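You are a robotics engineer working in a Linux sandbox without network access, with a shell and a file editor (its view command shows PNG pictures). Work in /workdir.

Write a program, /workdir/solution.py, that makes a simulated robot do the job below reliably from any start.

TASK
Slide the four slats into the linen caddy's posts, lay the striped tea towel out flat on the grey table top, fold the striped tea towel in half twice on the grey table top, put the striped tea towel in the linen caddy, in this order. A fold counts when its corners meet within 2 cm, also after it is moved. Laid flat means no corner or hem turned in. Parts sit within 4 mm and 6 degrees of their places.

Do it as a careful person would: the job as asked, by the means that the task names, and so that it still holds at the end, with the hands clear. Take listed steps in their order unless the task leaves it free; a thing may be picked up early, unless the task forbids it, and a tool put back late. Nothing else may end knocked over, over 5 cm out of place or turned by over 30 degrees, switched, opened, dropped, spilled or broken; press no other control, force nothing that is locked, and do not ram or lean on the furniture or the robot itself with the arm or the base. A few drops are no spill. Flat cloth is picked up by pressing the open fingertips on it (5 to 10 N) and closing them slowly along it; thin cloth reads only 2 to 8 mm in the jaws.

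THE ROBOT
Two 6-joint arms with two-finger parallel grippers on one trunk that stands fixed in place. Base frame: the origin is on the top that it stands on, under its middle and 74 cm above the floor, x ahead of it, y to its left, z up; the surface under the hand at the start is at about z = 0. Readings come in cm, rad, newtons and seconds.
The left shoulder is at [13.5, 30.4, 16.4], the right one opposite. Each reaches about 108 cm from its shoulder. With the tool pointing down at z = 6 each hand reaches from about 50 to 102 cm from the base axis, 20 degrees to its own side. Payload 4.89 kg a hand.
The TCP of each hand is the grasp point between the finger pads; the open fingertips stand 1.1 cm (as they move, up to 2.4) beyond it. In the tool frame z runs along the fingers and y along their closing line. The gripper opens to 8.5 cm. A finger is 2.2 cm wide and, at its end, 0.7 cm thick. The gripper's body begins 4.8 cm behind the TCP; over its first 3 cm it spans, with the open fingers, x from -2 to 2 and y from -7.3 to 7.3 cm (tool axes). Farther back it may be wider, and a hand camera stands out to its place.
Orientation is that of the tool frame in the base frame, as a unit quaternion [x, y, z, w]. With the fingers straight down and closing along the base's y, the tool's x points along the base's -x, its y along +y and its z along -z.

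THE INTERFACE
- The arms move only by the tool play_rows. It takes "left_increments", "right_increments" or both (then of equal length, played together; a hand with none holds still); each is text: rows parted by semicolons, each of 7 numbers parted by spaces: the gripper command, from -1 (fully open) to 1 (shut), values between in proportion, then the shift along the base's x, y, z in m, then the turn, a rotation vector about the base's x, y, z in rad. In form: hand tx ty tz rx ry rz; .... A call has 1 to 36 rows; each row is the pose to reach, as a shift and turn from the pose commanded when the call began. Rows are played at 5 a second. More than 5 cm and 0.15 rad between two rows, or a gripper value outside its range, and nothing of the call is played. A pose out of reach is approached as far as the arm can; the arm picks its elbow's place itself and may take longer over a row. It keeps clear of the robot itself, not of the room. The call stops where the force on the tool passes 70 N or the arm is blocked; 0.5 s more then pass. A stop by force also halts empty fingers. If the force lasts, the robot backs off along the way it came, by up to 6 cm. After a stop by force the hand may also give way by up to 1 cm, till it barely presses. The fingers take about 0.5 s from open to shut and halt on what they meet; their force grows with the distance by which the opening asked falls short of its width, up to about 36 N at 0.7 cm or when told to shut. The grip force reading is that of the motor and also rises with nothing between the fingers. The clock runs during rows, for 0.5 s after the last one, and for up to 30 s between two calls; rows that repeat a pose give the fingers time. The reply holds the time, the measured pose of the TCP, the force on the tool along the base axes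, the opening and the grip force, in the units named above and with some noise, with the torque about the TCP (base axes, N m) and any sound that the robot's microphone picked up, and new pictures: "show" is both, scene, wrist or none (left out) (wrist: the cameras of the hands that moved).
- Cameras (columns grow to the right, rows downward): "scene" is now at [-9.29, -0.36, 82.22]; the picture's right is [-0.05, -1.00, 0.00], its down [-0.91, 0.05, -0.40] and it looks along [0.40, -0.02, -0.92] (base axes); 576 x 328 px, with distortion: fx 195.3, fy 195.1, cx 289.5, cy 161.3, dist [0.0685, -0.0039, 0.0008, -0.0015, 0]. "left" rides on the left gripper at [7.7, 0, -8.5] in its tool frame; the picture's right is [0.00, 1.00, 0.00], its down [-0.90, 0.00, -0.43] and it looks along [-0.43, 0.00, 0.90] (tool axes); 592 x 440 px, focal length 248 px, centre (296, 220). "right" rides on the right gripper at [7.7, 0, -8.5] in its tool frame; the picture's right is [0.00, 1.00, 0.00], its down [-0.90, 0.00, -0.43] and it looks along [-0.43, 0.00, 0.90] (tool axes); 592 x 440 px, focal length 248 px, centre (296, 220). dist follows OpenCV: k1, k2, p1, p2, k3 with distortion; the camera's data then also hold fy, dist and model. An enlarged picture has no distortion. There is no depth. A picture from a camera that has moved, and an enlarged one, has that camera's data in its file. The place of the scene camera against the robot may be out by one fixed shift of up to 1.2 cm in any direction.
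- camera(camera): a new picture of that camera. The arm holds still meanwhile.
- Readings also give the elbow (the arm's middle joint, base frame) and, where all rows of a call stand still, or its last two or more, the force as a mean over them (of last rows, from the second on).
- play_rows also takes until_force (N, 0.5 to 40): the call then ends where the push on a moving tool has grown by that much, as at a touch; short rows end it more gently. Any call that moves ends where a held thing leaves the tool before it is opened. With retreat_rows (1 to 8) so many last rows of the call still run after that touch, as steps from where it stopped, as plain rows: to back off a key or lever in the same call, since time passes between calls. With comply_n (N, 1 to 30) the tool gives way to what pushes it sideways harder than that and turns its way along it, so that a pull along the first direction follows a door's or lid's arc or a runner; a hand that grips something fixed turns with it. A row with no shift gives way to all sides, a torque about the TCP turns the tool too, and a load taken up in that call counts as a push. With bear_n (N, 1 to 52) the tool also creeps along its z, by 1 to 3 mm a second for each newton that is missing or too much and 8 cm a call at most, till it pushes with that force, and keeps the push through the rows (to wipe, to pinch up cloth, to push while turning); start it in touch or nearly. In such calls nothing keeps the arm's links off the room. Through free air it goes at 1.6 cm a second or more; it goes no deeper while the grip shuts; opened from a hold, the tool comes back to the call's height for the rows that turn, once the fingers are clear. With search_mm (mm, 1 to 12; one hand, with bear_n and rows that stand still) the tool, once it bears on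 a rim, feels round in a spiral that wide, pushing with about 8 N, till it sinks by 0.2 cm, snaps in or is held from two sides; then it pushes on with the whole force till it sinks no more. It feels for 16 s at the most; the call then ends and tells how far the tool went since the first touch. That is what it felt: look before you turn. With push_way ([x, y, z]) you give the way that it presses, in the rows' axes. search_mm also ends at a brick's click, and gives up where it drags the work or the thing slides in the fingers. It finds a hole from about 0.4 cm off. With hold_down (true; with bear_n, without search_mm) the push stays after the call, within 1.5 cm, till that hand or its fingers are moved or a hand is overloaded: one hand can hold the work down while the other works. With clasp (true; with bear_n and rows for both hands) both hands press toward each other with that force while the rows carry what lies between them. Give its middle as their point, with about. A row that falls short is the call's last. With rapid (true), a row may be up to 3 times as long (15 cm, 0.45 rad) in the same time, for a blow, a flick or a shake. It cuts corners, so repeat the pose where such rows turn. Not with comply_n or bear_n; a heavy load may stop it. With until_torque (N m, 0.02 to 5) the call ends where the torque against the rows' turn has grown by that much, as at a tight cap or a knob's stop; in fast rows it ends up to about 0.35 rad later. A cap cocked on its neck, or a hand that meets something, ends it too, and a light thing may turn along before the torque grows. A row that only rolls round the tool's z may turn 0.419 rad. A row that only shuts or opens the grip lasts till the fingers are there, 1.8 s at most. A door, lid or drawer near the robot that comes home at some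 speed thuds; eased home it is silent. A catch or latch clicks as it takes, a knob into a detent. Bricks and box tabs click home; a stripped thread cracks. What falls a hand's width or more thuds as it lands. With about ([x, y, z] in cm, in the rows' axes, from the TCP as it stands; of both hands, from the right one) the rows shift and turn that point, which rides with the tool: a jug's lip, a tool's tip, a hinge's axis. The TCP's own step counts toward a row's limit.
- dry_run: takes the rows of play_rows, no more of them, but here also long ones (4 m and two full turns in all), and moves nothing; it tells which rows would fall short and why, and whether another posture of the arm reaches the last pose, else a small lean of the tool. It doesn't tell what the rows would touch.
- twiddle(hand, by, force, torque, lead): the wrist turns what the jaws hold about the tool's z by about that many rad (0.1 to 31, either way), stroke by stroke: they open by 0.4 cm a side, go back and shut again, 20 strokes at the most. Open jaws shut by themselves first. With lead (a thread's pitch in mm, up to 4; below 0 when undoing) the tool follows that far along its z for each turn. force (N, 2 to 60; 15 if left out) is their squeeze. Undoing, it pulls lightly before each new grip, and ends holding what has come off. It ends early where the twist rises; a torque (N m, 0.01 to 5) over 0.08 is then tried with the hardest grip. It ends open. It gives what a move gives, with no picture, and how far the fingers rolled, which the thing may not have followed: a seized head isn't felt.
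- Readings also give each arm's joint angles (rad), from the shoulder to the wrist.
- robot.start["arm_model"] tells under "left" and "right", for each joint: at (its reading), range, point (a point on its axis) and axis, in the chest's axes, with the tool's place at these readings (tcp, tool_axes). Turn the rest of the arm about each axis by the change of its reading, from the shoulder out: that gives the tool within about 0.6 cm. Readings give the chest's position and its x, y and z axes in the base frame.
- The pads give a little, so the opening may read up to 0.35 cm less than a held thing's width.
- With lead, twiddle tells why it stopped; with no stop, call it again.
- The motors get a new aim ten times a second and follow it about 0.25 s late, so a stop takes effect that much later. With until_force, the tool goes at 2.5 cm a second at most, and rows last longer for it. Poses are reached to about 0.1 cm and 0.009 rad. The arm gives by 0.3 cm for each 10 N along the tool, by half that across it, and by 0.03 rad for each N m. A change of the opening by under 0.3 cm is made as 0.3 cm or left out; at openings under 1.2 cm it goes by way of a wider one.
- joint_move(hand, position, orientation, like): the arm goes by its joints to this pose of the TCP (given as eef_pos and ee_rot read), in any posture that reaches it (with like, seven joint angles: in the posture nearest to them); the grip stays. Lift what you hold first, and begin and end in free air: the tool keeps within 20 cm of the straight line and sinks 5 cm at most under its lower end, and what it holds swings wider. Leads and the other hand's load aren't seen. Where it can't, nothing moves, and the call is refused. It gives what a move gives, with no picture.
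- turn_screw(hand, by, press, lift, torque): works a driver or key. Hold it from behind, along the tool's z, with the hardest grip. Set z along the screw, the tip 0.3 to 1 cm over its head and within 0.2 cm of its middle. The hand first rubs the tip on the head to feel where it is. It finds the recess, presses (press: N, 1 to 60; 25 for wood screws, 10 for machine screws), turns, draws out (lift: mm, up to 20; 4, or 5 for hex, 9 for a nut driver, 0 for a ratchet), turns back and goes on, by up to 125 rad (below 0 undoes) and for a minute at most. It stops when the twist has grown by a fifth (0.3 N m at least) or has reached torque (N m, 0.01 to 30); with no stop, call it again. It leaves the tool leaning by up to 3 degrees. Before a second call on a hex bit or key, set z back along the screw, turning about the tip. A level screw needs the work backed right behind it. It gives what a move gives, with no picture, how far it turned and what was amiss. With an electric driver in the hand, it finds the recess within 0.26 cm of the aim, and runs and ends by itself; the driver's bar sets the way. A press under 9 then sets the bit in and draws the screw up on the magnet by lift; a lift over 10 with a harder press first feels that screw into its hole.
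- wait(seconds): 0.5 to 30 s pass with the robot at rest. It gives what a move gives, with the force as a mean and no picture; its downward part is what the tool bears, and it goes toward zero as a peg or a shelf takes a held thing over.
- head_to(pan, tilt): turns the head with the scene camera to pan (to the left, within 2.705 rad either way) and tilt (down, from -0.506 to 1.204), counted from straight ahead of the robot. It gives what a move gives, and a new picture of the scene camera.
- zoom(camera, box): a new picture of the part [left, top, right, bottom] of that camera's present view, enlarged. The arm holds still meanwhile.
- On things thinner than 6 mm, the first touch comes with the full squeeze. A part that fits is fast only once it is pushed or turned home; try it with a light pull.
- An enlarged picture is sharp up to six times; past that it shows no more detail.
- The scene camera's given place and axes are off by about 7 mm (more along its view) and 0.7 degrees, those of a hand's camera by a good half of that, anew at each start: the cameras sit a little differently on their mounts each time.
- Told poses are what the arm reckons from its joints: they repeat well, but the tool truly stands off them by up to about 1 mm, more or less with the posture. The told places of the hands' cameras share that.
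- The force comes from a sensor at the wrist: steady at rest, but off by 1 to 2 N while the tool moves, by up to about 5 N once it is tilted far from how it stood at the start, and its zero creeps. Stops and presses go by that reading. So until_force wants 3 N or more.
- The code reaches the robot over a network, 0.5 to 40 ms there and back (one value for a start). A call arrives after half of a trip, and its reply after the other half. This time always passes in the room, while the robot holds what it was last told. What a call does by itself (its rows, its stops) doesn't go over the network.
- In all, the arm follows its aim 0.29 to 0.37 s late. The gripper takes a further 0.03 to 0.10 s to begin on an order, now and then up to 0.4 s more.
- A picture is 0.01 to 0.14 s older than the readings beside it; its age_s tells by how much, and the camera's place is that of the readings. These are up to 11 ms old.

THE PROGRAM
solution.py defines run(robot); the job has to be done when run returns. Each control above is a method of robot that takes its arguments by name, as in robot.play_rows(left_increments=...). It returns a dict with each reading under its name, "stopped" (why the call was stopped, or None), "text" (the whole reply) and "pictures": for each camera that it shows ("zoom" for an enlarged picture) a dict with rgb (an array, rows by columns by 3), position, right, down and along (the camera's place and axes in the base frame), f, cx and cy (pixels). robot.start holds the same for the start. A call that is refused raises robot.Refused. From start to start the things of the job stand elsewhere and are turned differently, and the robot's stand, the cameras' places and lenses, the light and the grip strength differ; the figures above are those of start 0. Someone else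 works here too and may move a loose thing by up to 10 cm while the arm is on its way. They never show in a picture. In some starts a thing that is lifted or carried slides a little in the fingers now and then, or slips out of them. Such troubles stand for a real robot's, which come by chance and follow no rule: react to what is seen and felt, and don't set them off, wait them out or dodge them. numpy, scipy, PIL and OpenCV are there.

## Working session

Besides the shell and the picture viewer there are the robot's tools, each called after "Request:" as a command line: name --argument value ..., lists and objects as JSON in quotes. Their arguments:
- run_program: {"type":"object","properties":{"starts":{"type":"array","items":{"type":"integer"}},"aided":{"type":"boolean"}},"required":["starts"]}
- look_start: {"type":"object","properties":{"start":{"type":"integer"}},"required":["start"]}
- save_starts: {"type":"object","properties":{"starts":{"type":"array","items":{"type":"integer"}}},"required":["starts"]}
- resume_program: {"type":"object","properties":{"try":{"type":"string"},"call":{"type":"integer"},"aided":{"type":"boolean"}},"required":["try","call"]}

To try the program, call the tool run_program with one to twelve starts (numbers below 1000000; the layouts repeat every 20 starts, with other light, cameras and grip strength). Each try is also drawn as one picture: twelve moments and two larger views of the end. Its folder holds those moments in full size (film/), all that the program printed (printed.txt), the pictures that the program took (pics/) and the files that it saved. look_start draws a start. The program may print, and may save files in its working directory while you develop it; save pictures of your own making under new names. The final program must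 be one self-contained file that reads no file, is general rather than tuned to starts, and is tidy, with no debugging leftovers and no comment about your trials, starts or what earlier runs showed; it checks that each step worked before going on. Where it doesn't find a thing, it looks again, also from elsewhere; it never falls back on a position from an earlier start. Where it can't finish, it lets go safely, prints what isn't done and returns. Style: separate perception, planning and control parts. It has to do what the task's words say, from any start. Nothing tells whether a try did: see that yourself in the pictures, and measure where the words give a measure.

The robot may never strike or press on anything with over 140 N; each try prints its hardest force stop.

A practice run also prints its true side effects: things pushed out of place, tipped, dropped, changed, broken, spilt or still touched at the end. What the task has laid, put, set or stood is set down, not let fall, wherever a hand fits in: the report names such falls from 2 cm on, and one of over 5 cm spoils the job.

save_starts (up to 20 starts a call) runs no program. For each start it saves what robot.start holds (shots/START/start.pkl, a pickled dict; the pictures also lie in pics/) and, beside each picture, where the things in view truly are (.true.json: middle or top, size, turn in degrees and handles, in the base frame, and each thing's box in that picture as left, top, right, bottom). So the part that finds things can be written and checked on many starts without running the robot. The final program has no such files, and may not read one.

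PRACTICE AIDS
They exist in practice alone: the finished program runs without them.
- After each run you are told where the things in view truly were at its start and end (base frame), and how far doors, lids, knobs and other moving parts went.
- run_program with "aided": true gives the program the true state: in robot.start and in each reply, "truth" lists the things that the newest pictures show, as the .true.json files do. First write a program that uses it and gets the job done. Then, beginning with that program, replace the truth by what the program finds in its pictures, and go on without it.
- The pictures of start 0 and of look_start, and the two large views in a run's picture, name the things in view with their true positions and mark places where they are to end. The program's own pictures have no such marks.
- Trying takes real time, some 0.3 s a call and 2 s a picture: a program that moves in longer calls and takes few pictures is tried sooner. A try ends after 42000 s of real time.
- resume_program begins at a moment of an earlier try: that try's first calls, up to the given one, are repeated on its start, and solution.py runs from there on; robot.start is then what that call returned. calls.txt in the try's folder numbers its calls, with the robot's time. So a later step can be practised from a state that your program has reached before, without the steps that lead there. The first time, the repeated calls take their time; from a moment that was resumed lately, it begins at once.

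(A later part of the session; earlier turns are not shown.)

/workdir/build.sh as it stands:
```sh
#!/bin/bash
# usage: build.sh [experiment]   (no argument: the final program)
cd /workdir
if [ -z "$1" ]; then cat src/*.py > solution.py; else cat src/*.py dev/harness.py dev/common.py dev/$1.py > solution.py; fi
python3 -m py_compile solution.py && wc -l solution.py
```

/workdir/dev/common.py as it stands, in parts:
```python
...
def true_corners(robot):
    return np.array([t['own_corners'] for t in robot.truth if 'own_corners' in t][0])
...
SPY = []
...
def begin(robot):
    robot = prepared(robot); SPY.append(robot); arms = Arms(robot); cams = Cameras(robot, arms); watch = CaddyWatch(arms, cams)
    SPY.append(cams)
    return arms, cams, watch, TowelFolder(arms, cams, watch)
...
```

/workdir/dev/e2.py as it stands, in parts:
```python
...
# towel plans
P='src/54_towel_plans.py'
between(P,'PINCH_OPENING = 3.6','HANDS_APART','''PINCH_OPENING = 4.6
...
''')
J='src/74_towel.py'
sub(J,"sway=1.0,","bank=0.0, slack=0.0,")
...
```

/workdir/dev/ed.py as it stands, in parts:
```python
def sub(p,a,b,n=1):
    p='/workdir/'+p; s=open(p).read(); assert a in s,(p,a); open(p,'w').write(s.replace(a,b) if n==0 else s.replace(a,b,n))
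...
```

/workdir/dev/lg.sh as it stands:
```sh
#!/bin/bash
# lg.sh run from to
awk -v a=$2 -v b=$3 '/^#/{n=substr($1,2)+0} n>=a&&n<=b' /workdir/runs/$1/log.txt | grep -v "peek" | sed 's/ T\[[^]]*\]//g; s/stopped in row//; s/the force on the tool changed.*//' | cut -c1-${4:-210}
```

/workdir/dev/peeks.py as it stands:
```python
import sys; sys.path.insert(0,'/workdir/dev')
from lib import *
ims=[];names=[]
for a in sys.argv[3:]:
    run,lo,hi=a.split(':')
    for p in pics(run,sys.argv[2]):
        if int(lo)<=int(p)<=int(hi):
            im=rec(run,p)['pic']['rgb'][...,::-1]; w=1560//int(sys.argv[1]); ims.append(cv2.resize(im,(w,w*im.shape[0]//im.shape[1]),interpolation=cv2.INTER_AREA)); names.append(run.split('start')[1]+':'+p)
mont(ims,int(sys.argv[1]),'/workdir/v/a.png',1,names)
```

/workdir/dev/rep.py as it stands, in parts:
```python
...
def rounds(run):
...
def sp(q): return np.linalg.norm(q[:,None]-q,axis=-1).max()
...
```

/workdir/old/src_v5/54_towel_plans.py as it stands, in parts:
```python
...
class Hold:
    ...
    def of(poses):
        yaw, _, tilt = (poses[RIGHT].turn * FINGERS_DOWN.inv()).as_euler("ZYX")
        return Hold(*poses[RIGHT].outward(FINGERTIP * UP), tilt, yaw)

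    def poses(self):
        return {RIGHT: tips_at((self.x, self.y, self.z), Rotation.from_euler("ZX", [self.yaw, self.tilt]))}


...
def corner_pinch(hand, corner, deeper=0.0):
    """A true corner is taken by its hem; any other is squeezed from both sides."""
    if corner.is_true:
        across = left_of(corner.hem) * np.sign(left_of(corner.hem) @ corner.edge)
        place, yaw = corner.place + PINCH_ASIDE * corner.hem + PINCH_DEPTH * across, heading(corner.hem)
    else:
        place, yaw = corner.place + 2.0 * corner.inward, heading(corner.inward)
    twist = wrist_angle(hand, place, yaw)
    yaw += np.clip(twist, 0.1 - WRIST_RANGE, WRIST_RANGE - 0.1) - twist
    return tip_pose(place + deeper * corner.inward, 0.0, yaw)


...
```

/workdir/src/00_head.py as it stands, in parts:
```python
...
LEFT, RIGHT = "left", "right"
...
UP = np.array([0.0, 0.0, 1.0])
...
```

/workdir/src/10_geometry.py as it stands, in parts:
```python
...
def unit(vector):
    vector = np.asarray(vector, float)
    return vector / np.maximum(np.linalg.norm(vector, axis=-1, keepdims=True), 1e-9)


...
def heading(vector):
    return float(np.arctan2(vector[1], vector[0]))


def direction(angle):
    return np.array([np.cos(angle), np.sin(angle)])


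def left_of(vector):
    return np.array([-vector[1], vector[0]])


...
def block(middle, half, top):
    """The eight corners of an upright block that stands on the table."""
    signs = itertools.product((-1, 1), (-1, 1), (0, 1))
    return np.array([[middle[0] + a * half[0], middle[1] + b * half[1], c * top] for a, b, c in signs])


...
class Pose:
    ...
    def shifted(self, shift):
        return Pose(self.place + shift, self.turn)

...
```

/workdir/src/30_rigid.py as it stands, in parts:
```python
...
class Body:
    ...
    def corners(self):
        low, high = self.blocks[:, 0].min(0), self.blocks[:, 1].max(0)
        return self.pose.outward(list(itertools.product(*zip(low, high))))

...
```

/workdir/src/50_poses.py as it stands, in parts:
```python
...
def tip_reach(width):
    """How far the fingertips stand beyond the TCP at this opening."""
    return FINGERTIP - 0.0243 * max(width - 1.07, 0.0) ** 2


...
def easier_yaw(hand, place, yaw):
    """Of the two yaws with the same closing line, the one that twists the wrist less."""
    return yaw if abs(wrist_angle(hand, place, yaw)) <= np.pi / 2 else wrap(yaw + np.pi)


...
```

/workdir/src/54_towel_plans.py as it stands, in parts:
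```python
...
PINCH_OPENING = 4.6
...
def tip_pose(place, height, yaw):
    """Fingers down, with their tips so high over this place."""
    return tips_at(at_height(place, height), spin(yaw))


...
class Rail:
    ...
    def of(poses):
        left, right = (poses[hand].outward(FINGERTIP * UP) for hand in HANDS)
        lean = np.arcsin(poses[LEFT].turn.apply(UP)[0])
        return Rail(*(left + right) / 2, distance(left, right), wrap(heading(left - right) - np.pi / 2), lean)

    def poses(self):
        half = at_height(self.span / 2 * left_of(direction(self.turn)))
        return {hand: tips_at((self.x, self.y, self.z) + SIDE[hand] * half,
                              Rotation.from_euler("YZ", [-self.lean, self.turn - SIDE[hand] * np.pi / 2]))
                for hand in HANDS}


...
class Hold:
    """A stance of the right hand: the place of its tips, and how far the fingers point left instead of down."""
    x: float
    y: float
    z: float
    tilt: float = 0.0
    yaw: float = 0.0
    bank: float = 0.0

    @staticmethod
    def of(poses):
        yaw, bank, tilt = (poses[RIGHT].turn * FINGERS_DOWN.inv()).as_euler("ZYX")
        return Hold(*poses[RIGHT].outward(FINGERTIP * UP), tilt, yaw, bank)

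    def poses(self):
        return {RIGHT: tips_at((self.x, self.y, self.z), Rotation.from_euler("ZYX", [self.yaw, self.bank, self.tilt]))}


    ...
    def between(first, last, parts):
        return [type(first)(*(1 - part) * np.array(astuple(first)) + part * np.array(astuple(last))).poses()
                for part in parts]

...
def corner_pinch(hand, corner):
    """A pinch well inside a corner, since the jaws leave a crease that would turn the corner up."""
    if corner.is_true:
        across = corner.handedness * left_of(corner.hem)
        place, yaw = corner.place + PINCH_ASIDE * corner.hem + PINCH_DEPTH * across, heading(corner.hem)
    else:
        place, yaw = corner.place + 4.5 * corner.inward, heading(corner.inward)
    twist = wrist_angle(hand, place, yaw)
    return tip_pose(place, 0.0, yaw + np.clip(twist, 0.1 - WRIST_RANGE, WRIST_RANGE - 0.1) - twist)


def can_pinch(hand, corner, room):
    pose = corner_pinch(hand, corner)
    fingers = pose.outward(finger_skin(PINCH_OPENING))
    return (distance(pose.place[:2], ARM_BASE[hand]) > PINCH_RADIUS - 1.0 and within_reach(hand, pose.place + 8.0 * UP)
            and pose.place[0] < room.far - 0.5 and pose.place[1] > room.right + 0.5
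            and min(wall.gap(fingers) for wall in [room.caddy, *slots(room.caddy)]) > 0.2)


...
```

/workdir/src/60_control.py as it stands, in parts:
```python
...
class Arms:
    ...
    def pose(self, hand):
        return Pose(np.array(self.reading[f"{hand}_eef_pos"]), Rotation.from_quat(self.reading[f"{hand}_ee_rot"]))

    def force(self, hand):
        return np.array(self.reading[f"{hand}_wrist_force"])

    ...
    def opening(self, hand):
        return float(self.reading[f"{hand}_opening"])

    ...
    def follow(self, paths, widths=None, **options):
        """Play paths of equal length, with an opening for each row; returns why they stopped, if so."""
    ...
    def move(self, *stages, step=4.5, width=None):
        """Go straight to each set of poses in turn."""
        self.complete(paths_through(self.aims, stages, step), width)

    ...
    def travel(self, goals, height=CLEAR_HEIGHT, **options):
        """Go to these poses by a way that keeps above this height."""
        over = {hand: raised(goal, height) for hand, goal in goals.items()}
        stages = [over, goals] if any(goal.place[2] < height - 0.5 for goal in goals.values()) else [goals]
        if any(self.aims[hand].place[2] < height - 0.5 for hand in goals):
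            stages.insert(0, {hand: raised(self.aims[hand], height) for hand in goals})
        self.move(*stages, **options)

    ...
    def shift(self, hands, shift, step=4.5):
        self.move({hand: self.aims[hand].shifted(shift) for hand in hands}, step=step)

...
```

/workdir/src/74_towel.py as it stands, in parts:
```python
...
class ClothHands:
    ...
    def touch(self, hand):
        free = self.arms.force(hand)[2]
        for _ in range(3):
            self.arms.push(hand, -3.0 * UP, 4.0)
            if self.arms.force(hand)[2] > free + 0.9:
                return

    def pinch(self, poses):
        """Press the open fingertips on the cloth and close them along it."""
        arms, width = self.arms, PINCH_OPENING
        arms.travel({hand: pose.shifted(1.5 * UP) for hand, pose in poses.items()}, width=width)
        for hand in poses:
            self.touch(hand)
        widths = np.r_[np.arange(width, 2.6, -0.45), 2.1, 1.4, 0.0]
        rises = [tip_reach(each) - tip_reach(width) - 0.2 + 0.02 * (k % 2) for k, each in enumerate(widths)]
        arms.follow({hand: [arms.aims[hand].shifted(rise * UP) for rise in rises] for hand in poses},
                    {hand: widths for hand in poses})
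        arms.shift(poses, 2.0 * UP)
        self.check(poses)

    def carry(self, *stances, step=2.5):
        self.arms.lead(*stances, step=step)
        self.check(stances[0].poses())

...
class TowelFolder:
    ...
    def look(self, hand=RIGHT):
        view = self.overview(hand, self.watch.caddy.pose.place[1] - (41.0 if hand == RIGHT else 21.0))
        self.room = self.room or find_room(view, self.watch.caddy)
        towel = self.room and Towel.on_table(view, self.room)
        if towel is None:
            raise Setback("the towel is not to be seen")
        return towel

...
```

```bash
cd /workdir; cat > dev/z1.py <<'E'
def go(robot):
    arms, cams, watch, f = begin(robot)
    def see(tag):
        cams.look('scene', block((50, -30), (20, 28), 0)); c = true_corners(SPY[0]); print(tag, c.tolist()); return c
    def close(tag): 
        cams.look(hand, block(c[k], (6, 6), 2)); p = true_corners(SPY[0])[k]; print('   ', tag, p.tolist(), arms.force(hand), arms.opening(hand)); return p
    c = see('start')
    for k in (3, 1):
        hand = LEFT if c[k, 1] > -30 else RIGHT
        inward = unit(np.sign((c.mean(0) - c[k])[:2]))
        yaw = easier_yaw(hand, c[k], heading(inward) + np.pi / 2)
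        W = 3.6; p = c[k, :2] - (1.6 if k == 3 else 0.0) * inward
        at = lambda inside, z: tip_pose(p + (inside + W / 2) * inward, z, yaw)
        arms.travel({hand: at(4.0, 1.0)}, width=W)
        for d in (0.5, 1.0, 1.6):
            arms.move({hand: at(2.5, 0.8)}, {hand: at(0.8, 0.6)}, step=1.0, width=W)
            f.hands.touch(hand); p = close('down')[:2]
            widths = np.linspace(W, W - d, 3)[1:]
            arms.follow({hand: [arms.aims[hand].shifted((tip_reach(w) - tip_reach(W) - 0.1 + 0.02 * (j % 2)) * UP) for j, w in enumerate(widths)]}, {hand: widths})
            close('tent %.1f' % d)
            arms.shift([hand], 3 * UP); z = close('up')[2]
            if z < 0.25: break
        arms.shift([hand], 6 * UP)
E
./build.sh z1
```

```text
2012 solution.py
```

Request:
resume_program --try "060_start98" --call 230 --aided true

```text
start 98: the program ran to its end; ended at 535 s after 51 calls; force stops 0; side effects: none; picture: runs/063_start98/film.png
truly, at the start (base frame, cm): linen caddy middle [45.5, 7.5, 3.2], turned 90.0 degrees; long green slat middle [45.8, 23.0, 3.3], turned -177.0 degrees; short green slat middle [45.6, 26.4, 3.3], turned -177.0 degrees; short green slat middle [45.5, 29.8, 3.3], turned -177.0 degrees; long green slat middle [45.3, 33.2, 3.3], turned -177.0 degrees; striped tea towel middle [44.3, -27.4, 2.1], its own corners [[32.4, -29.8, 0.1], [35.9, -20.3, 0.1], [41.0, -20.1, 0.1], [53.1, -34.0, 0.1]], 21% lying open; grey table top top [27.0, -11.0, 0.0], turned 90.0 degrees; linen caddy top [45.5, 7.5, 0.8], turned 90.0 degrees; slat rack middle [45.5, 28.1, 1.1], turned 93.0 degrees
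truly, at the end (base frame, cm): linen caddy middle [45.5, 7.5, 3.2], turned 90.0 degrees; long green slat middle [45.8, 23.0, 3.3], turned -177.0 degrees; short green slat middle [45.6, 26.4, 3.3], turned -177.0 degrees; short green slat middle [45.5, 29.8, 3.3], turned -177.0 degrees; long green slat middle [45.3, 33.2, 3.3], turned -177.0 degrees; striped tea towel middle [50.1, -29.9, 0.1], its own corners [[66.3, -52.9, 0.1], [35.7, -52.7, 0.3], [34.7, -7.3, 0.1], [65.3, -8.1, 1.1]], 100% lying open; grey table top top [27.0, -11.0, 0.0], turned 90.0 degrees; linen caddy top [45.5, 7.5, 0.8], turned 90.0 degrees; slat rack middle [45.5, 28.1, 1.1], turned 93.0 degrees
start [[66.7, -52.5, 0.1], [35.6, -52.5, 0.9], [34.5, -7.2, 0.1], [64.5, -8.4, 2.2]]
    down [65.9, -7.4, 0.1] [-0.1  0.5  1.2] 3.56
    tent 0.5 [65.7, -7.6, 0.0] [-0.9  0.2  2.8] 3.08
    up [65.5, -7.7, 1.4] [-0.2  0.1 -0.2] 3.08
    down [65.8, -7.5, 0.1] [ 0.  -0.2  1.2] 3.6
    tent 1.0 [65.4, -8.0, 0.0] [0.  0.2 2.7] 2.52
    up [65.4, -7.8, 1.2] [-0.4  0.   0.1] 2.52
    down [65.7, -7.6, 0.1] [-0.2 -0.1  1.4] 3.6
    tent 1.6 [65.0, -8.2, 0.0] [ 0.2 -0.2  3. ] 1.96
    up [65.6, -7.5, 0.4] [-0.4  0.6  0. ] 1.96
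    down [35.7, -52.4, 0.0] [-0.1  0.2  2.6] 3.6
    tent 0.5 [35.9, -52.1, 0.0] [ 0.2 -0.3  3.8] 3.12
    up [35.9, -52.3, 0.7] [-0.2  0.1  0.1] 3.04
    down [35.8, -52.3, 0.0] [ 0.  -0.2  2.4] 3.68
    tent 1.0 [36.2, -51.9, 0.0] [ 0.  -0.1  1.7] 2.6
    up [35.8, -52.4, 0.7] [-0.4  0.4  0.1] 2.56
    down [35.8, -52.4, 0.1] [-0.1  0.2  2.3] 3.6
    tent 1.6 [36.3, -51.8, 0.0] [ 1.1 -0.1  4.5] 1.92
    up [35.7, -52.7, 0.3] [-0.4 -0.2  0. ] 1.88
```

```bash
cd /workdir; python3 dev/peeks.py 6 close 063_start98:0:999
```

```text
(no output)
```

View /workdir/v/a.png

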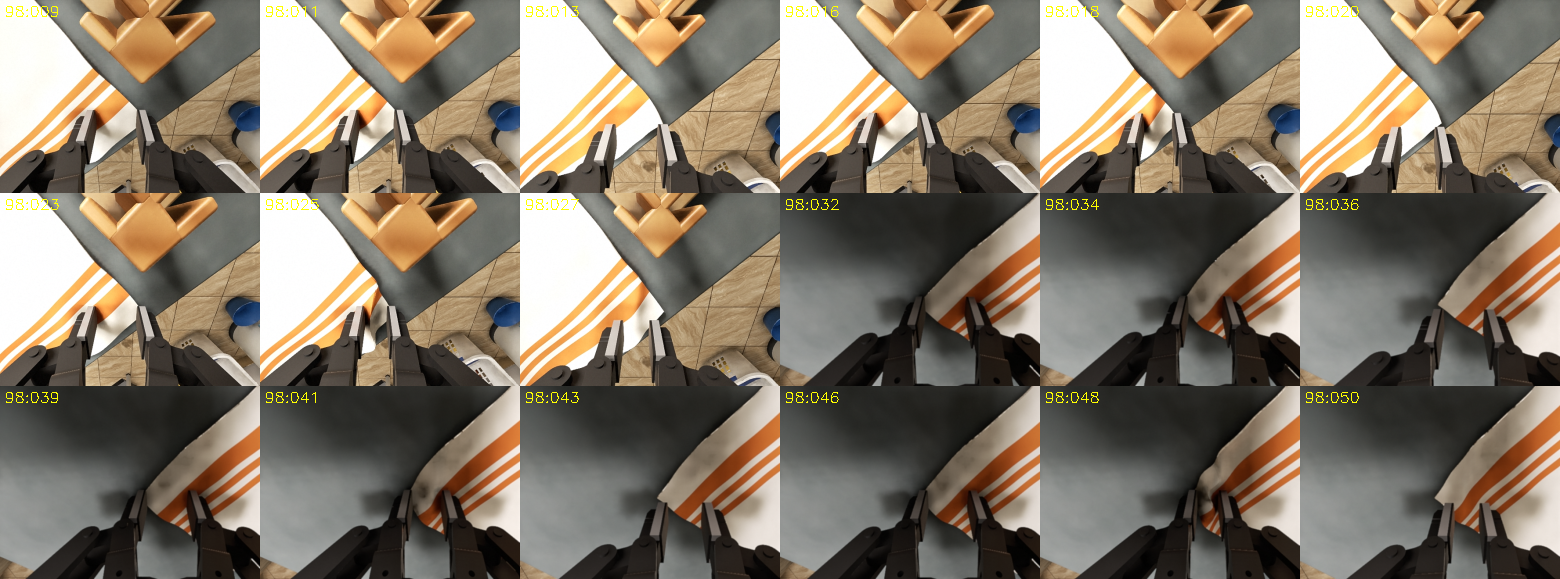

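```bash
cd /workdir; cat > dev/t26.py <<'E'
import sys; sys.path.insert(0,'/workdir/dev')
from rep import *
for run in sorted(glob.glob('/workdir/runs/'+sys.argv[1]+'*')):
    for S in rounds(run):
        if 'i' not in S: continue
        i=S['i']; print(run[14:],'face',i[0]%2,i, S['tune'])
        for k,v in S.items():
            if k.startswith('hang') or k in('fold1','flat'): d=v[0][i]; print('  ',k,'L',f(d[0]-d[1]),'R',f(d[3]-d[2]), ' ',f(d))
            if k in('gripped','laid','free','fold2'): d=v[0][i]; print('  ',k,f(d-d[0]*[1,1,0]), '%.1f'%sp(d))
E
python3 dev/t26.py 060
```

```text
060_start101 face 0 [2, 3, 0, 1] {'aside': 4.7, 'bank': -0.6, 'slack': 0.5, 'stow_aside': 4.2, 'over': 1.5}
   flat L (-30.3 1.3 -1.2) R (-31.0 -0.1 -1.0)   (34.6 -7.9 0.1) (64.9 -9.2 1.3) (65.7 -53.5 1.1) (34.7 -53.6 0.1)
   hang L (-2.0 1.7 -0.2) R (-2.0 0.5 -0.8)   (48.6 -7.7 4.4) (50.6 -9.4 4.6) (50.7 -53.9 4.5) (48.7 -53.4 3.7)
   hang10 L (-1.8 1.9 -0.4) R (-1.7 0.5 -0.8)   (49.3 -7.6 4.2) (51.1 -9.5 4.6) (51.3 -53.9 4.4) (49.6 -53.4 3.6)
   hang15 L (-1.9 1.9 -0.4) R (-1.8 0.5 -0.9)   (49.2 -7.6 4.2) (51.1 -9.5 4.6) (51.4 -54.0 4.5) (49.6 -53.5 3.6)
   hang25 L (-2.1 1.7 -0.2) R (-2.1 0.5 -0.8)   (49.1 -7.7 4.3) (51.2 -9.4 4.5) (51.0 -53.9 4.6) (48.9 -53.4 3.8)
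   hang7 L (-1.9 1.9 -0.5) R (-1.7 0.5 -0.7)   (49.0 -7.7 4.2) (50.9 -9.6 4.7) (51.1 -53.9 4.4) (49.4 -53.4 3.7)
060_start97 face 0 [2, 3, 0, 1] {'aside': 4.7, 'bank': -0.6, 'slack': 0.0, 'stow_aside': 4.2, 'over': 1.5}
   flat L (-30.2 -0.9 0.4) R (-31.3 -0.7 0.1)   (34.1 -10.0 1.4) (64.3 -9.1 1.0) (65.8 -54.3 0.1) (34.5 -55.0 0.2)
   hang L (-3.1 0.6 1.1) R (-0.9 0.5 -0.6)   (47.0 -9.2 5.1) (50.1 -9.8 4.0) (49.9 -55.1 4.4) (49.0 -54.6 3.8)
   hang10 L (-2.7 0.8 0.9) R (-1.1 0.6 -0.4)   (48.0 -9.1 5.1) (50.7 -9.9 4.2) (50.7 -55.1 4.3) (49.6 -54.5 3.9)
   hang15 L (-2.7 0.7 0.9) R (-1.0 0.5 -0.6)   (47.7 -9.1 5.0) (50.4 -9.8 4.1) (50.6 -55.1 4.4) (49.6 -54.6 3.8)
   hang25 L (-3.1 0.6 1.0) R (-0.8 0.6 -0.7)   (47.3 -9.2 5.1) (50.4 -9.8 4.1) (50.4 -55.1 4.5) (49.6 -54.5 3.8)
   hang7 L (-3.2 0.8 0.8) R (-1.0 0.7 -0.4)   (47.8 -9.2 5.1) (51.0 -10.0 4.3) (50.6 -55.1 4.3) (49.6 -54.4 3.9)
   fold1 L (-0.7 1.0 -1.2) R (0.6 0.7 -0.3)   (55.0 -9.6 0.1) (55.7 -10.6 1.3) (55.4 -55.8 0.4) (56.0 -55.1 0.1)
   gripped (0.0 0.0 0.1) (0.7 -1.0 1.3) (0.8 -46.4 0.7) (1.3 -45.8 0.1) 46.4
   laid (0.0 0.0 0.1) (0.8 -0.9 0.8) (0.4 -1.5 1.5) (1.2 -2.4 2.0) 3.3
   free (0.0 0.0 0.1) (0.8 -0.9 0.7) (0.4 -1.3 0.7) (0.9 -2.1 1.1) 2.5
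060_start98 face 0 [2, 3, 0, 1] {'aside': 6.2, 'bank': 0.0, 'slack': 0.0, 'stow_aside': 4.2, 'over': 1.5}
   flat L (-30.0 1.2 -2.1) R (-31.1 0.0 0.8)   (34.5 -7.2 0.1) (64.5 -8.4 2.2) (66.7 -52.5 0.1) (35.6 -52.5 0.9)
   hang L (-2.1 1.3 -0.3) R (-0.9 0.8 -0.4)   (48.8 -6.7 4.3) (50.9 -8.0 4.6) (50.5 -53.2 4.3) (49.6 -52.4 3.9)
   hang10 L (-1.6 1.4 -0.7) R (-1.1 1.0 -0.2)   (50.0 -6.9 4.3) (51.6 -8.3 5.0) (51.1 -53.2 4.2) (50.0 -52.2 4.0)
   hang15 L (-1.7 1.6 -0.6) R (-0.7 0.8 -0.3)   (49.9 -6.7 4.2) (51.6 -8.3 4.8) (50.8 -53.2 4.2) (50.1 -52.4 3.9)
   hang25 L (-2.1 1.5 -0.5) R (-1.4 0.8 -0.4)   (49.5 -6.6 4.2) (51.6 -8.1 4.7) (51.7 -53.2 4.3) (50.3 -52.4 3.9)
   hang7 L (-1.7 1.4 -0.7) R (-1.2 1.1 -0.1)   (49.9 -7.0 4.3) (51.6 -8.4 5.0) (51.0 -53.2 4.2) (49.8 -52.1 4.1)
060_start99 face 0 [2, 3, 0, 1] {'aside': 6.2, 'bank': -0.6, 'slack': 0.0, 'stow_aside': 4.2, 'over': 1.5}
   flat L (-30.1 1.0 -1.0) R (-31.2 0.0 0.3)   (34.0 -9.4 0.3) (64.1 -10.4 1.3) (65.0 -54.8 0.1) (33.8 -54.8 0.4)
   hang L (-2.2 1.1 0.2) R (-1.3 0.7 -0.7)   (47.8 -9.1 4.6) (50.0 -10.2 4.4) (48.4 -55.3 4.6) (47.1 -54.6 3.9)
   hang10 L (-2.2 1.4 -0.2) R (-1.0 0.8 -0.7)   (48.5 -9.1 4.5) (50.7 -10.5 4.7) (49.2 -55.3 4.6) (48.2 -54.5 3.9)
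   hang15 L (-2.3 1.2 -0.1) R (-1.1 0.6 -0.8)   (48.2 -9.1 4.4) (50.5 -10.3 4.5) (49.0 -55.3 4.5) (47.9 -54.7 3.7)
   hang25 L (-2.4 1.1 0.1) R (-0.9 0.7 -0.8)   (48.1 -9.2 4.5) (50.5 -10.3 4.4) (49.3 -55.4 4.5) (48.4 -54.7 3.7)
   hang7 L (-2.4 1.3 -0.2) R (-1.2 0.9 -0.7)   (48.0 -9.2 4.5) (50.4 -10.5 4.7) (49.1 -55.3 4.6) (47.9 -54.4 3.9)
```

```bash
cd /workdir; cp old/src_v5/54_towel_plans.py old/src_v5/74_towel.py src/; diff -r old/src_v5 src | head -80; cat dev/ed.py; cat dev/smoke.py | head -60; cat dev/y3.py
```

```text
diff -r old/src_v5/40_cloth.py src/40_cloth.py
103a104,108
>     @property
>     def handedness(self):
>         """1 if the towel lies to the left of the hem, else -1."""
>         return float(np.sign(left_of(self.hem) @ self.edge))
> 
diff -r old/src_v5/70_survey.py src/70_survey.py
99c99
<             if fit.agreement < 0.5 or not sits_in(fit.body, slot):
---
>             if fit.agreement < 0.5 or not fit.body.pose.near(slot.pose, SLAT_THICKNESS + 0.2, 0.1):
diff -r old/src_v5/72_slats.py src/72_slats.py
67a68
>         unladen = arms.force(LEFT)[2]
77c78,84
<         self.carry(LEFT, arms.aims[LEFT].shifted((CARRY_HEIGHT - slat.corners()[:, 2].min()) * UP))
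---
>         start = arms.aims[LEFT]
>         self.carry(LEFT, start.shifted(1.5 * UP))
>         if arms.force(LEFT)[2] < unladen - 4.0:
>             arms.move({LEFT: start}, step=0.5)
>             self.release(LEFT)
>             raise Setback("the slat doesn't come up alone")
>         self.carry(LEFT, start.shifted((CARRY_HEIGHT - slat.corners()[:, 2].min()) * UP))
106a114,115
>         if self.holds(LEFT) and abs(arms.pose(LEFT).place[2] - home.place[2]) < 0.3:
>             watch.filled.add(side)
108d116
<         watch.filled.add(side)
def sub(p,a,b,n=1):
    p='/workdir/'+p; s=open(p).read(); assert a in s,(p,a); open(p,'w').write(s.replace(a,b) if n==0 else s.replace(a,b,n))
def between(p,a,b,new):
    p='/workdir/'+p; s=open(p).read(); i=s.index(a); j=s.index(b,i) if b else len(s); open(p,'w').write(s[:i]+new+s[j:])
def append(p,t): open('/workdir/'+p,'a').write(t)
from looks import *
import lib
class Fake:
    class Refused(Exception): pass
    def __init__(s):
        s.start=pickle.load(open('/workdir/shots/2/start.pkl','rb')); s.r={k:v for k,v in s.start.items() if k!='pictures'}; s.r['text']=''; s.r['stopped']=None; s.t=0
    def play_rows(s,**kw):
        for h in HANDS:
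            if h+'_increments' in kw:
                R=np.array([r.split() for r in kw[h+'_increments'].split(';')],float); assert len(R)<=36 and np.abs(R[:,0]).max()<=1
                D=np.diff(np.r_[np.zeros((1,7)),R],axis=0); rot=Rotation.from_rotvec(np.r_[np.zeros((1,3)),R[:,4:]])
                assert np.linalg.norm(D[:,1:4],axis=1).max()<=.05 and (rot[1:]*rot[:-1].inv()).magnitude().max()<=.15,'step'
                s.r[h+'_eef_pos']=list(np.array(s.r[h+'_eef_pos'])+100*R[-1,1:4]); s.r[h+'_ee_rot']=list((rot[-1]*Rotation.from_quat(s.r[h+'_ee_rot'])).as_quat()); s.r[h+'_opening']=max((1-R[-1,0])*4.25,.3)
                if reach_to_spare(h,np.array(s.r[h+'_eef_pos']))<0: print('far',h,s.r[h+'_eef_pos'])
        s.t+=len(R)*.2+.7; return dict(s.r)
    def wait(s,seconds): s.t+=seconds+.5; return dict(s.r)
def towel(run,p):
    r=rec(run,p); return Towel.on_table(View.of(r['pic']).remounted(corr(run)[r['cam']]),room_of(int(run.split('start')[1])))
if __name__=='__main__':
  for run,ps in (('057_start62',(283,302,326)),('056_start44',(235,254,273))):
    rb=Fake(); arms=Arms(rb); cams=Cameras(rb,arms); cams.look=lambda *a:None; w=CaddyWatch(arms,cams); f=TowelFolder(arms,cams,w); f.room=room_of(int(run[-2:])); w.caddy=f.room.caddy
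    T=[towel(run,p) for p in ps]
    f.hands.touch=lambda h: arms.shift([h],-1.5*UP); f.hands.tighten=lambda s:42.5; f.look=lambda *a:T[1]; w.measure=lambda:None; f.look_into_caddy=lambda:None
    e=hem_ends(T[0],f.room); f.take(e); f.lay_out(e); f.take(e); f.lay_out({}); print(rb.t); f.fold_lengthwise(T[0]); print(rb.t); f.fold_across(T[1]); print(rb.t); f.stow(T[2]); print(rb.t, arms.aims[RIGHT].place)
    for t,c,i in ((T[1],FAR_RIGHT,5),(T[2],FAR_LEFT,7)): print(t.oblong().round(1).tolist(),[(p.place,p.yaw) for p in edge_slide(t,c,i,(50,-73))])
    print([[p.place.round() for p in w.viewpoints(h)][:4] for h in HANDS])
T0 = time.time()
def closeups(f, place):
    f.watch.view_from(RIGHT, viewpoint(at_height(place - [3, 3]), 0.0, 0.15, 28.0), block(place - [3, 3], (7, 8), 0))
def peek(tag=''):
    s = SPY[0]; p = np.array(s.last['right_eef_pos']); tip = Pose(p, Rotation.from_quat(s.last['right_ee_rot'])).outward(FINGERTIP * UP); log('TEST', tag, tip, s.last['right_opening'])
    if tag in ('hanging', 'wall', 'in'): SPY[1].look('scene', np.r_[block(p, (15, 18), 0), [p + [0, 0, 5]]])
    else: SPY[1].look(RIGHT, SPY[1].arms.pose(RIGHT).outward(block((-1, 0), (8, 7), 0.1) + [0, 0, 3]))
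def go(robot):
    arms, cams, watch, f = begin(robot)
    arms.grip(HANDS, 2.2)
    watch.search(); watch.calibrate(LEFT); watch.calibrate(RIGHT)
    for h in HANDS: log('CORR', h, *cams.corrections[h])
    SlatFitter(arms, cams, watch).fit_all(); log('CADDY', *watch.caddy.pose.place, watch.caddy.pose.yaw); stage('slats')
    look = f.look
    def timed(*a):
        if time.time() - T0 > 50 * 60: raise SystemError('too slow')
        return look(*a)
    f.look = timed
    for k in range(2):
        TUNE['sway'] = [1.0, 0.0][(seed() + k) % 2]; TUNE['over'] = [1.5, 0.0][(seed() // 2 + k) % 2]; TUNE['stow_aside'] = [4.2, 3.2][(seed() // 4) % 2]; log('TEST', TUNE)
        try:
            if k:
                t = f.look_into_caddy()
                if t: f.take_out(t)
            t = f.spread(); log('TEST skew', t.skew()); stage('flat')
            t = f.fold_lengthwise(t); stage('fold1')
            t = f.fold_across(t); stage('fold2'); closeups(f, t.oblong()[FAR_LEFT])
            t = f.stow(t); t and describe(t, 'caddy'); stage('stowed')
        except Setback as e:
            print('ROUND FAILED', e); log('SETBACK', e); f.let_go()
```

```bash
cd /workdir/dev; cat > e.py <<'E'
from ed import *
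T='src/74_towel.py'; P='src/54_towel_plans.py'
between(T,'    def pinch(self','    def carry(self','''    def gather(self, hands, widths, press):
        """Set the open fingertips on the cloth, and keep them pressed on it through these openings."""
        arms = self.arms
        for hand in hands:
            self.touch(hand)
        rises = [tip_reach(width) - tip_reach(widths[0]) - press + 0.02 * (k % 2) for k, width in enumerate(widths)]
        arms.follow({hand: [arms.aims[hand].shifted(rise * UP) for rise in rises] for hand in hands},
                    {hand: widths for hand in hands})
        arms.shift(hands, 2.0 * UP)

    def pinch(self, poses, width=PINCH_OPENING):
        """Take up a ridge of the cloth; tells whether the fingers hold it."""
        self.arms.travel({hand: pose.shifted(1.5 * UP) for hand, pose in poses.items()}, width=width)
        self.gather(poses, np.r_[np.arange(width, 2.6, -0.45), 2.1, 1.4, 0.0], 0.2)
        return all(map(self.holds, poses))

    def uncurl(self, corners, kind=0):
        """Brush corners flat that the jaws have left turned up, and bend them the other way."""
        W, low, back, twist = [(3.6, 1.8, 0, 0), (3.6, 1.3, 1, 0), (4.6, 1.5, 1, 0), (3.6, 1.3, 1, 1)][kind]
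        self.arms.travel({hand: corner_span(hand, *corner, W / 2 + 2.8, twist) for hand, corner in corners.items()}, height=9.0, width=W)
        self.arms.move({hand: corner_span(hand, *corner, W / 2 + 0.9 - twist * 0.4, twist) for hand, corner in corners.items()}, step=1.0)
        widths = np.linspace(W, low, 5)
        self.gather(corners, np.r_[widths, widths[-2::-1]] if back else widths, 0.12)

''')
sub(P,'def can_pinch(','''def corner_span(hand, place, inward, inside, twist=0):
    """The fingers one behind the other on a corner's diagonal, just clear of the cloth."""
    if twist:
        along = direction(heading(inward) + np.sign(inward[0] * inward[1]) * np.pi / 4)
        return tip_pose(place + inside * along + 1.0 * unit(inward - (inward @ along) * along), 0.7, easier_yaw(hand, place, heading(left_of(along))))
    yaw = heading(left_of(inward))
    return tip_pose(place + inside * inward, 0.7, easier_yaw(hand, place, yaw))


def can_pinch(''')
sub(P,"across = left_of(corner.hem) * np.sign(left_of(corner.hem) @ corner.edge)","across = corner.handedness * left_of(corner.hem)")
sub(P,"    yaw: float = 0.0\n\n    @staticmethod\n    def of(poses):\n        yaw, _, tilt","    yaw: float = 0.0\n    bank: float = 0.0\n\n    @staticmethod\n    def of(poses):\n        yaw, bank, tilt")
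sub(P,"tilt, yaw)\n\n    def poses","tilt, yaw, bank)\n\n    def poses")
sub(P,'Rotation.from_euler("ZX", [self.yaw, self.tilt])','Rotation.from_euler("ZYX", [self.yaw, self.bank, self.tilt])')
E
python3 e.py; cd ..; grep -n "def corner_pinch" -A14 src/54_towel_plans.py
cat > dev/z1.py <<'E'
def go(robot):
    arms, cams, watch, f = begin(robot)
    def see(tag):
        cams.look('scene', block((50, -30), (20, 28), 0)); c = true_corners(SPY[0]); print(tag, c.tolist()); return c
    c = see('start')
    for kind in (1, 2):
      for k in (3, 1, 2):
        hand = LEFT if c[k, 1] > -30 else RIGHT
        inward = unit(np.sign((c.mean(0) - c[k])[:2]))
        f.hands.uncurl({hand: (c[k, :2] - 0.35 * c[k, 2] ** 2 * inward, inward)}, kind)
        arms.shift([hand], 4 * UP); cams.look(hand, block(c[k], (6, 6), 2))
      c = see(kind)
E
./build.sh z1
```

```text
90:def corner_pinch(hand, corner, deeper=0.0):
91-    """A true corner is taken by its hem; any other is squeezed from both sides."""
92-    if corner.is_true:
93-        across = corner.handedness * left_of(corner.hem)
94-        place, yaw = corner.place + PINCH_ASIDE * corner.hem + PINCH_DEPTH * across, heading(corner.hem)
95-    else:
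96-        place, yaw = corner.place + 2.0 * corner.inward, heading(corner.inward)
97-    twist = wrist_angle(hand, place, yaw)
98-    yaw += np.clip(twist, 0.1 - WRIST_RANGE, WRIST_RANGE - 0.1) - twist
99-    return tip_pose(place + deeper * corner.inward, 0.0, yaw)
100-
101-
102-def corner_span(hand, place, inward, inside, twist=0):
103-    """The fingers one behind the other on a corner's diagonal, just clear of the cloth."""
104-    if twist:
1988 solution.py
```

Request:
resume_program --try "060_start98" --call 230 --aided true

```text
start 98: the program ran to its end; ended at 564 s after 53 calls; force stops 0; side effects: none; picture: runs/064_start98/film.png
truly, at the start (base frame, cm): linen caddy middle [45.5, 7.5, 3.2], turned 90.0 degrees; long green slat middle [45.8, 23.0, 3.3], turned -177.0 degrees; short green slat middle [45.6, 26.4, 3.3], turned -177.0 degrees; short green slat middle [45.5, 29.8, 3.3], turned -177.0 degrees; long green slat middle [45.3, 33.2, 3.3], turned -177.0 degrees; striped tea towel middle [44.3, -27.4, 2.1], its own corners [[32.4, -29.8, 0.1], [35.9, -20.3, 0.1], [41.0, -20.1, 0.1], [53.1, -34.0, 0.1]], 21% lying open; grey table top top [27.0, -11.0, 0.0], turned 90.0 degrees; linen caddy top [45.5, 7.5, 0.8], turned 90.0 degrees; slat rack middle [45.5, 28.1, 1.1], turned 93.0 degrees
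truly, at the end (base frame, cm): linen caddy middle [45.5, 7.5, 3.2], turned 90.0 degrees; long green slat middle [45.8, 23.0, 3.3], turned -177.0 degrees; short green slat middle [45.6, 26.4, 3.3], turned -177.0 degrees; short green slat middle [45.5, 29.8, 3.3], turned -177.0 degrees; long green slat middle [45.3, 33.2, 3.3], turned -177.0 degrees; striped tea towel middle [49.6, -28.1, 0.2], its own corners [[65.4, -51.4, 0.1], [35.6, -50.6, 0.1], [35.4, -5.9, 0.1], [65.0, -7.0, 0.6]], 100% lying open; grey table top top [27.0, -11.0, 0.0], turned 90.0 degrees; linen caddy top [45.5, 7.5, 0.8], turned 90.0 degrees; slat rack middle [45.5, 28.1, 1.1], turned 93.0 degrees
start [[66.7, -52.5, 0.1], [35.6, -52.5, 0.9], [34.5, -7.2, 0.1], [64.5, -8.4, 2.2]]
1 [[66.1, -51.8, 0.1], [35.3, -52.0, 0.2], [34.8, -6.6, 0.1], [65.3, -7.4, 0.6]]
2 [[65.4, -51.4, 0.1], [35.6, -50.6, 0.1], [35.4, -5.9, 0.1], [65.0, -7.0, 0.6]]
```

```bash
cd /workdir; python3 dev/peeks.py 5 go 064_start98:5:999; bash dev/lg.sh 064_start98 0 99 | grep gather | head -30
```

```text
#8 t=488.9 go/uncurl/gather/touch/push | l [63.84, -9.12, 2.45] y-44.7 F[-0.1, 0.4, 0.8] op3.56 STOP  5 (left hand): 
#9 t=489.9 go/uncurl/gather/touch/push | l [63.84, -9.12, 2.44] y-44.7 F[0.4, 0.3, 1.3] op3.56 STOP  3 (left hand): 
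#10 t=493.4 go/uncurl/gather | l [63.8, -9.14, 2.42] y-44.8 F[-0.3, 0.2, 2.6] op3.64 
#11 t=494.2 go/uncurl/gather/shift/move/complete | l [63.76, -9.11, 4.25] y-44.8 F[0.0, 0.4, -0.1] op3.64 
#16 t=501.4 go/uncurl/gather/touch/push | r [37.29, -50.79, 2.45] y-45.1 F[0.1, -0.4, 2.4] op3.6 STOP  5 (right hand): 
#17 t=506.2 go/uncurl/gather | r [37.34, -50.79, 2.43] y-45.1 F[-1.2, -0.2, 5.2] op3.64 
#18 t=507.1 go/uncurl/gather/shift/move/complete | r [37.28, -50.77, 4.3] y-45.1 F[0.0, 0.3, -0.2] op3.64 
#23 t=515.1 go/uncurl/gather/touch/push | l [36.42, -9.14, 2.45] y-134.7 F[-0.5, 0.3, 1.4] op3.64 STOP  5 (left hand): 
#24 t=519.2 go/uncurl/gather | l [36.38, -9.08, 2.44] y-134.6 F[0.1, 0.5, 2.5] op3.64 
#25 t=520.0 go/uncurl/gather/shift/move/complete | l [36.32, -9.03, 4.28] y-134.6 F[0.0, 0.4, -0.5] op3.64 
#31 t=528.1 go/uncurl/gather/touch/push | l [63.07, -9.59, 2.31] y-44.8 F[0.0, 0.6, 0.7] op4.63 STOP  5 (left hand): 
#32 t=529.1 go/uncurl/gather/touch/push | l [63.08, -9.6, 2.31] y-44.8 F[0.1, 0.3, 1.3] op4.63 STOP  2 (left hand): 
#33 t=530.2 go/uncurl/gather/touch/push | l [63.09, -9.59, 2.3] y-44.8 F[0.1, 0.2, 1.3] op4.63 STOP  3 (left hand): 
#34 t=538.1 go/uncurl/gather | l [63.07, -9.54, 2.3] y-44.8 F[-0.6, 0.6, 2.9] op4.63 
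#35 t=539.0 go/uncurl/gather/shift/move/complete | l [63.08, -9.55, 4.17] y-44.8 F[-0.4, 0.5, -0.1] op4.63 
#40 t=544.3 go/uncurl/gather/touch/push | r [37.52, -49.68, 2.29] y-45.1 F[-0.5, -0.2, 2.0] op4.63 STOP  5 (right hand): 
#41 t=549.6 go/uncurl/gather | r [37.5, -49.66, 2.28] y-45.0 F[-0.9, -0.4, 3.8] op4.63 
#42 t=550.5 go/uncurl/gather/shift/move/complete | r [37.47, -49.65, 4.12] y-45.0 F[0.0, -0.3, -0.2] op4.63 
#47 t=558.6 go/uncurl/gather/touch/push | l [37.0, -8.82, 2.32] y-134.6 F[-0.6, 0.3, 1.0] op4.63 STOP  5 (left hand): 
#48 t=559.6 go/uncurl/gather/touch/push | l [37.01, -8.82, 2.32] y-134.6 F[-0.6, 0.5, 1.3] op4.63 STOP  2 (left hand): 
#49 t=562.5 go/uncurl/gather | l [37.0, -8.84, 2.3] y-134.6 F[0.0, 0.2, 2.7] op4.63 
#50 t=563.3 go/uncurl/gather/shift/move/complete | l [36.97, -8.82, 4.17] y-134.6 F[-0.3, 0.7, 0.1] op4.63 
```

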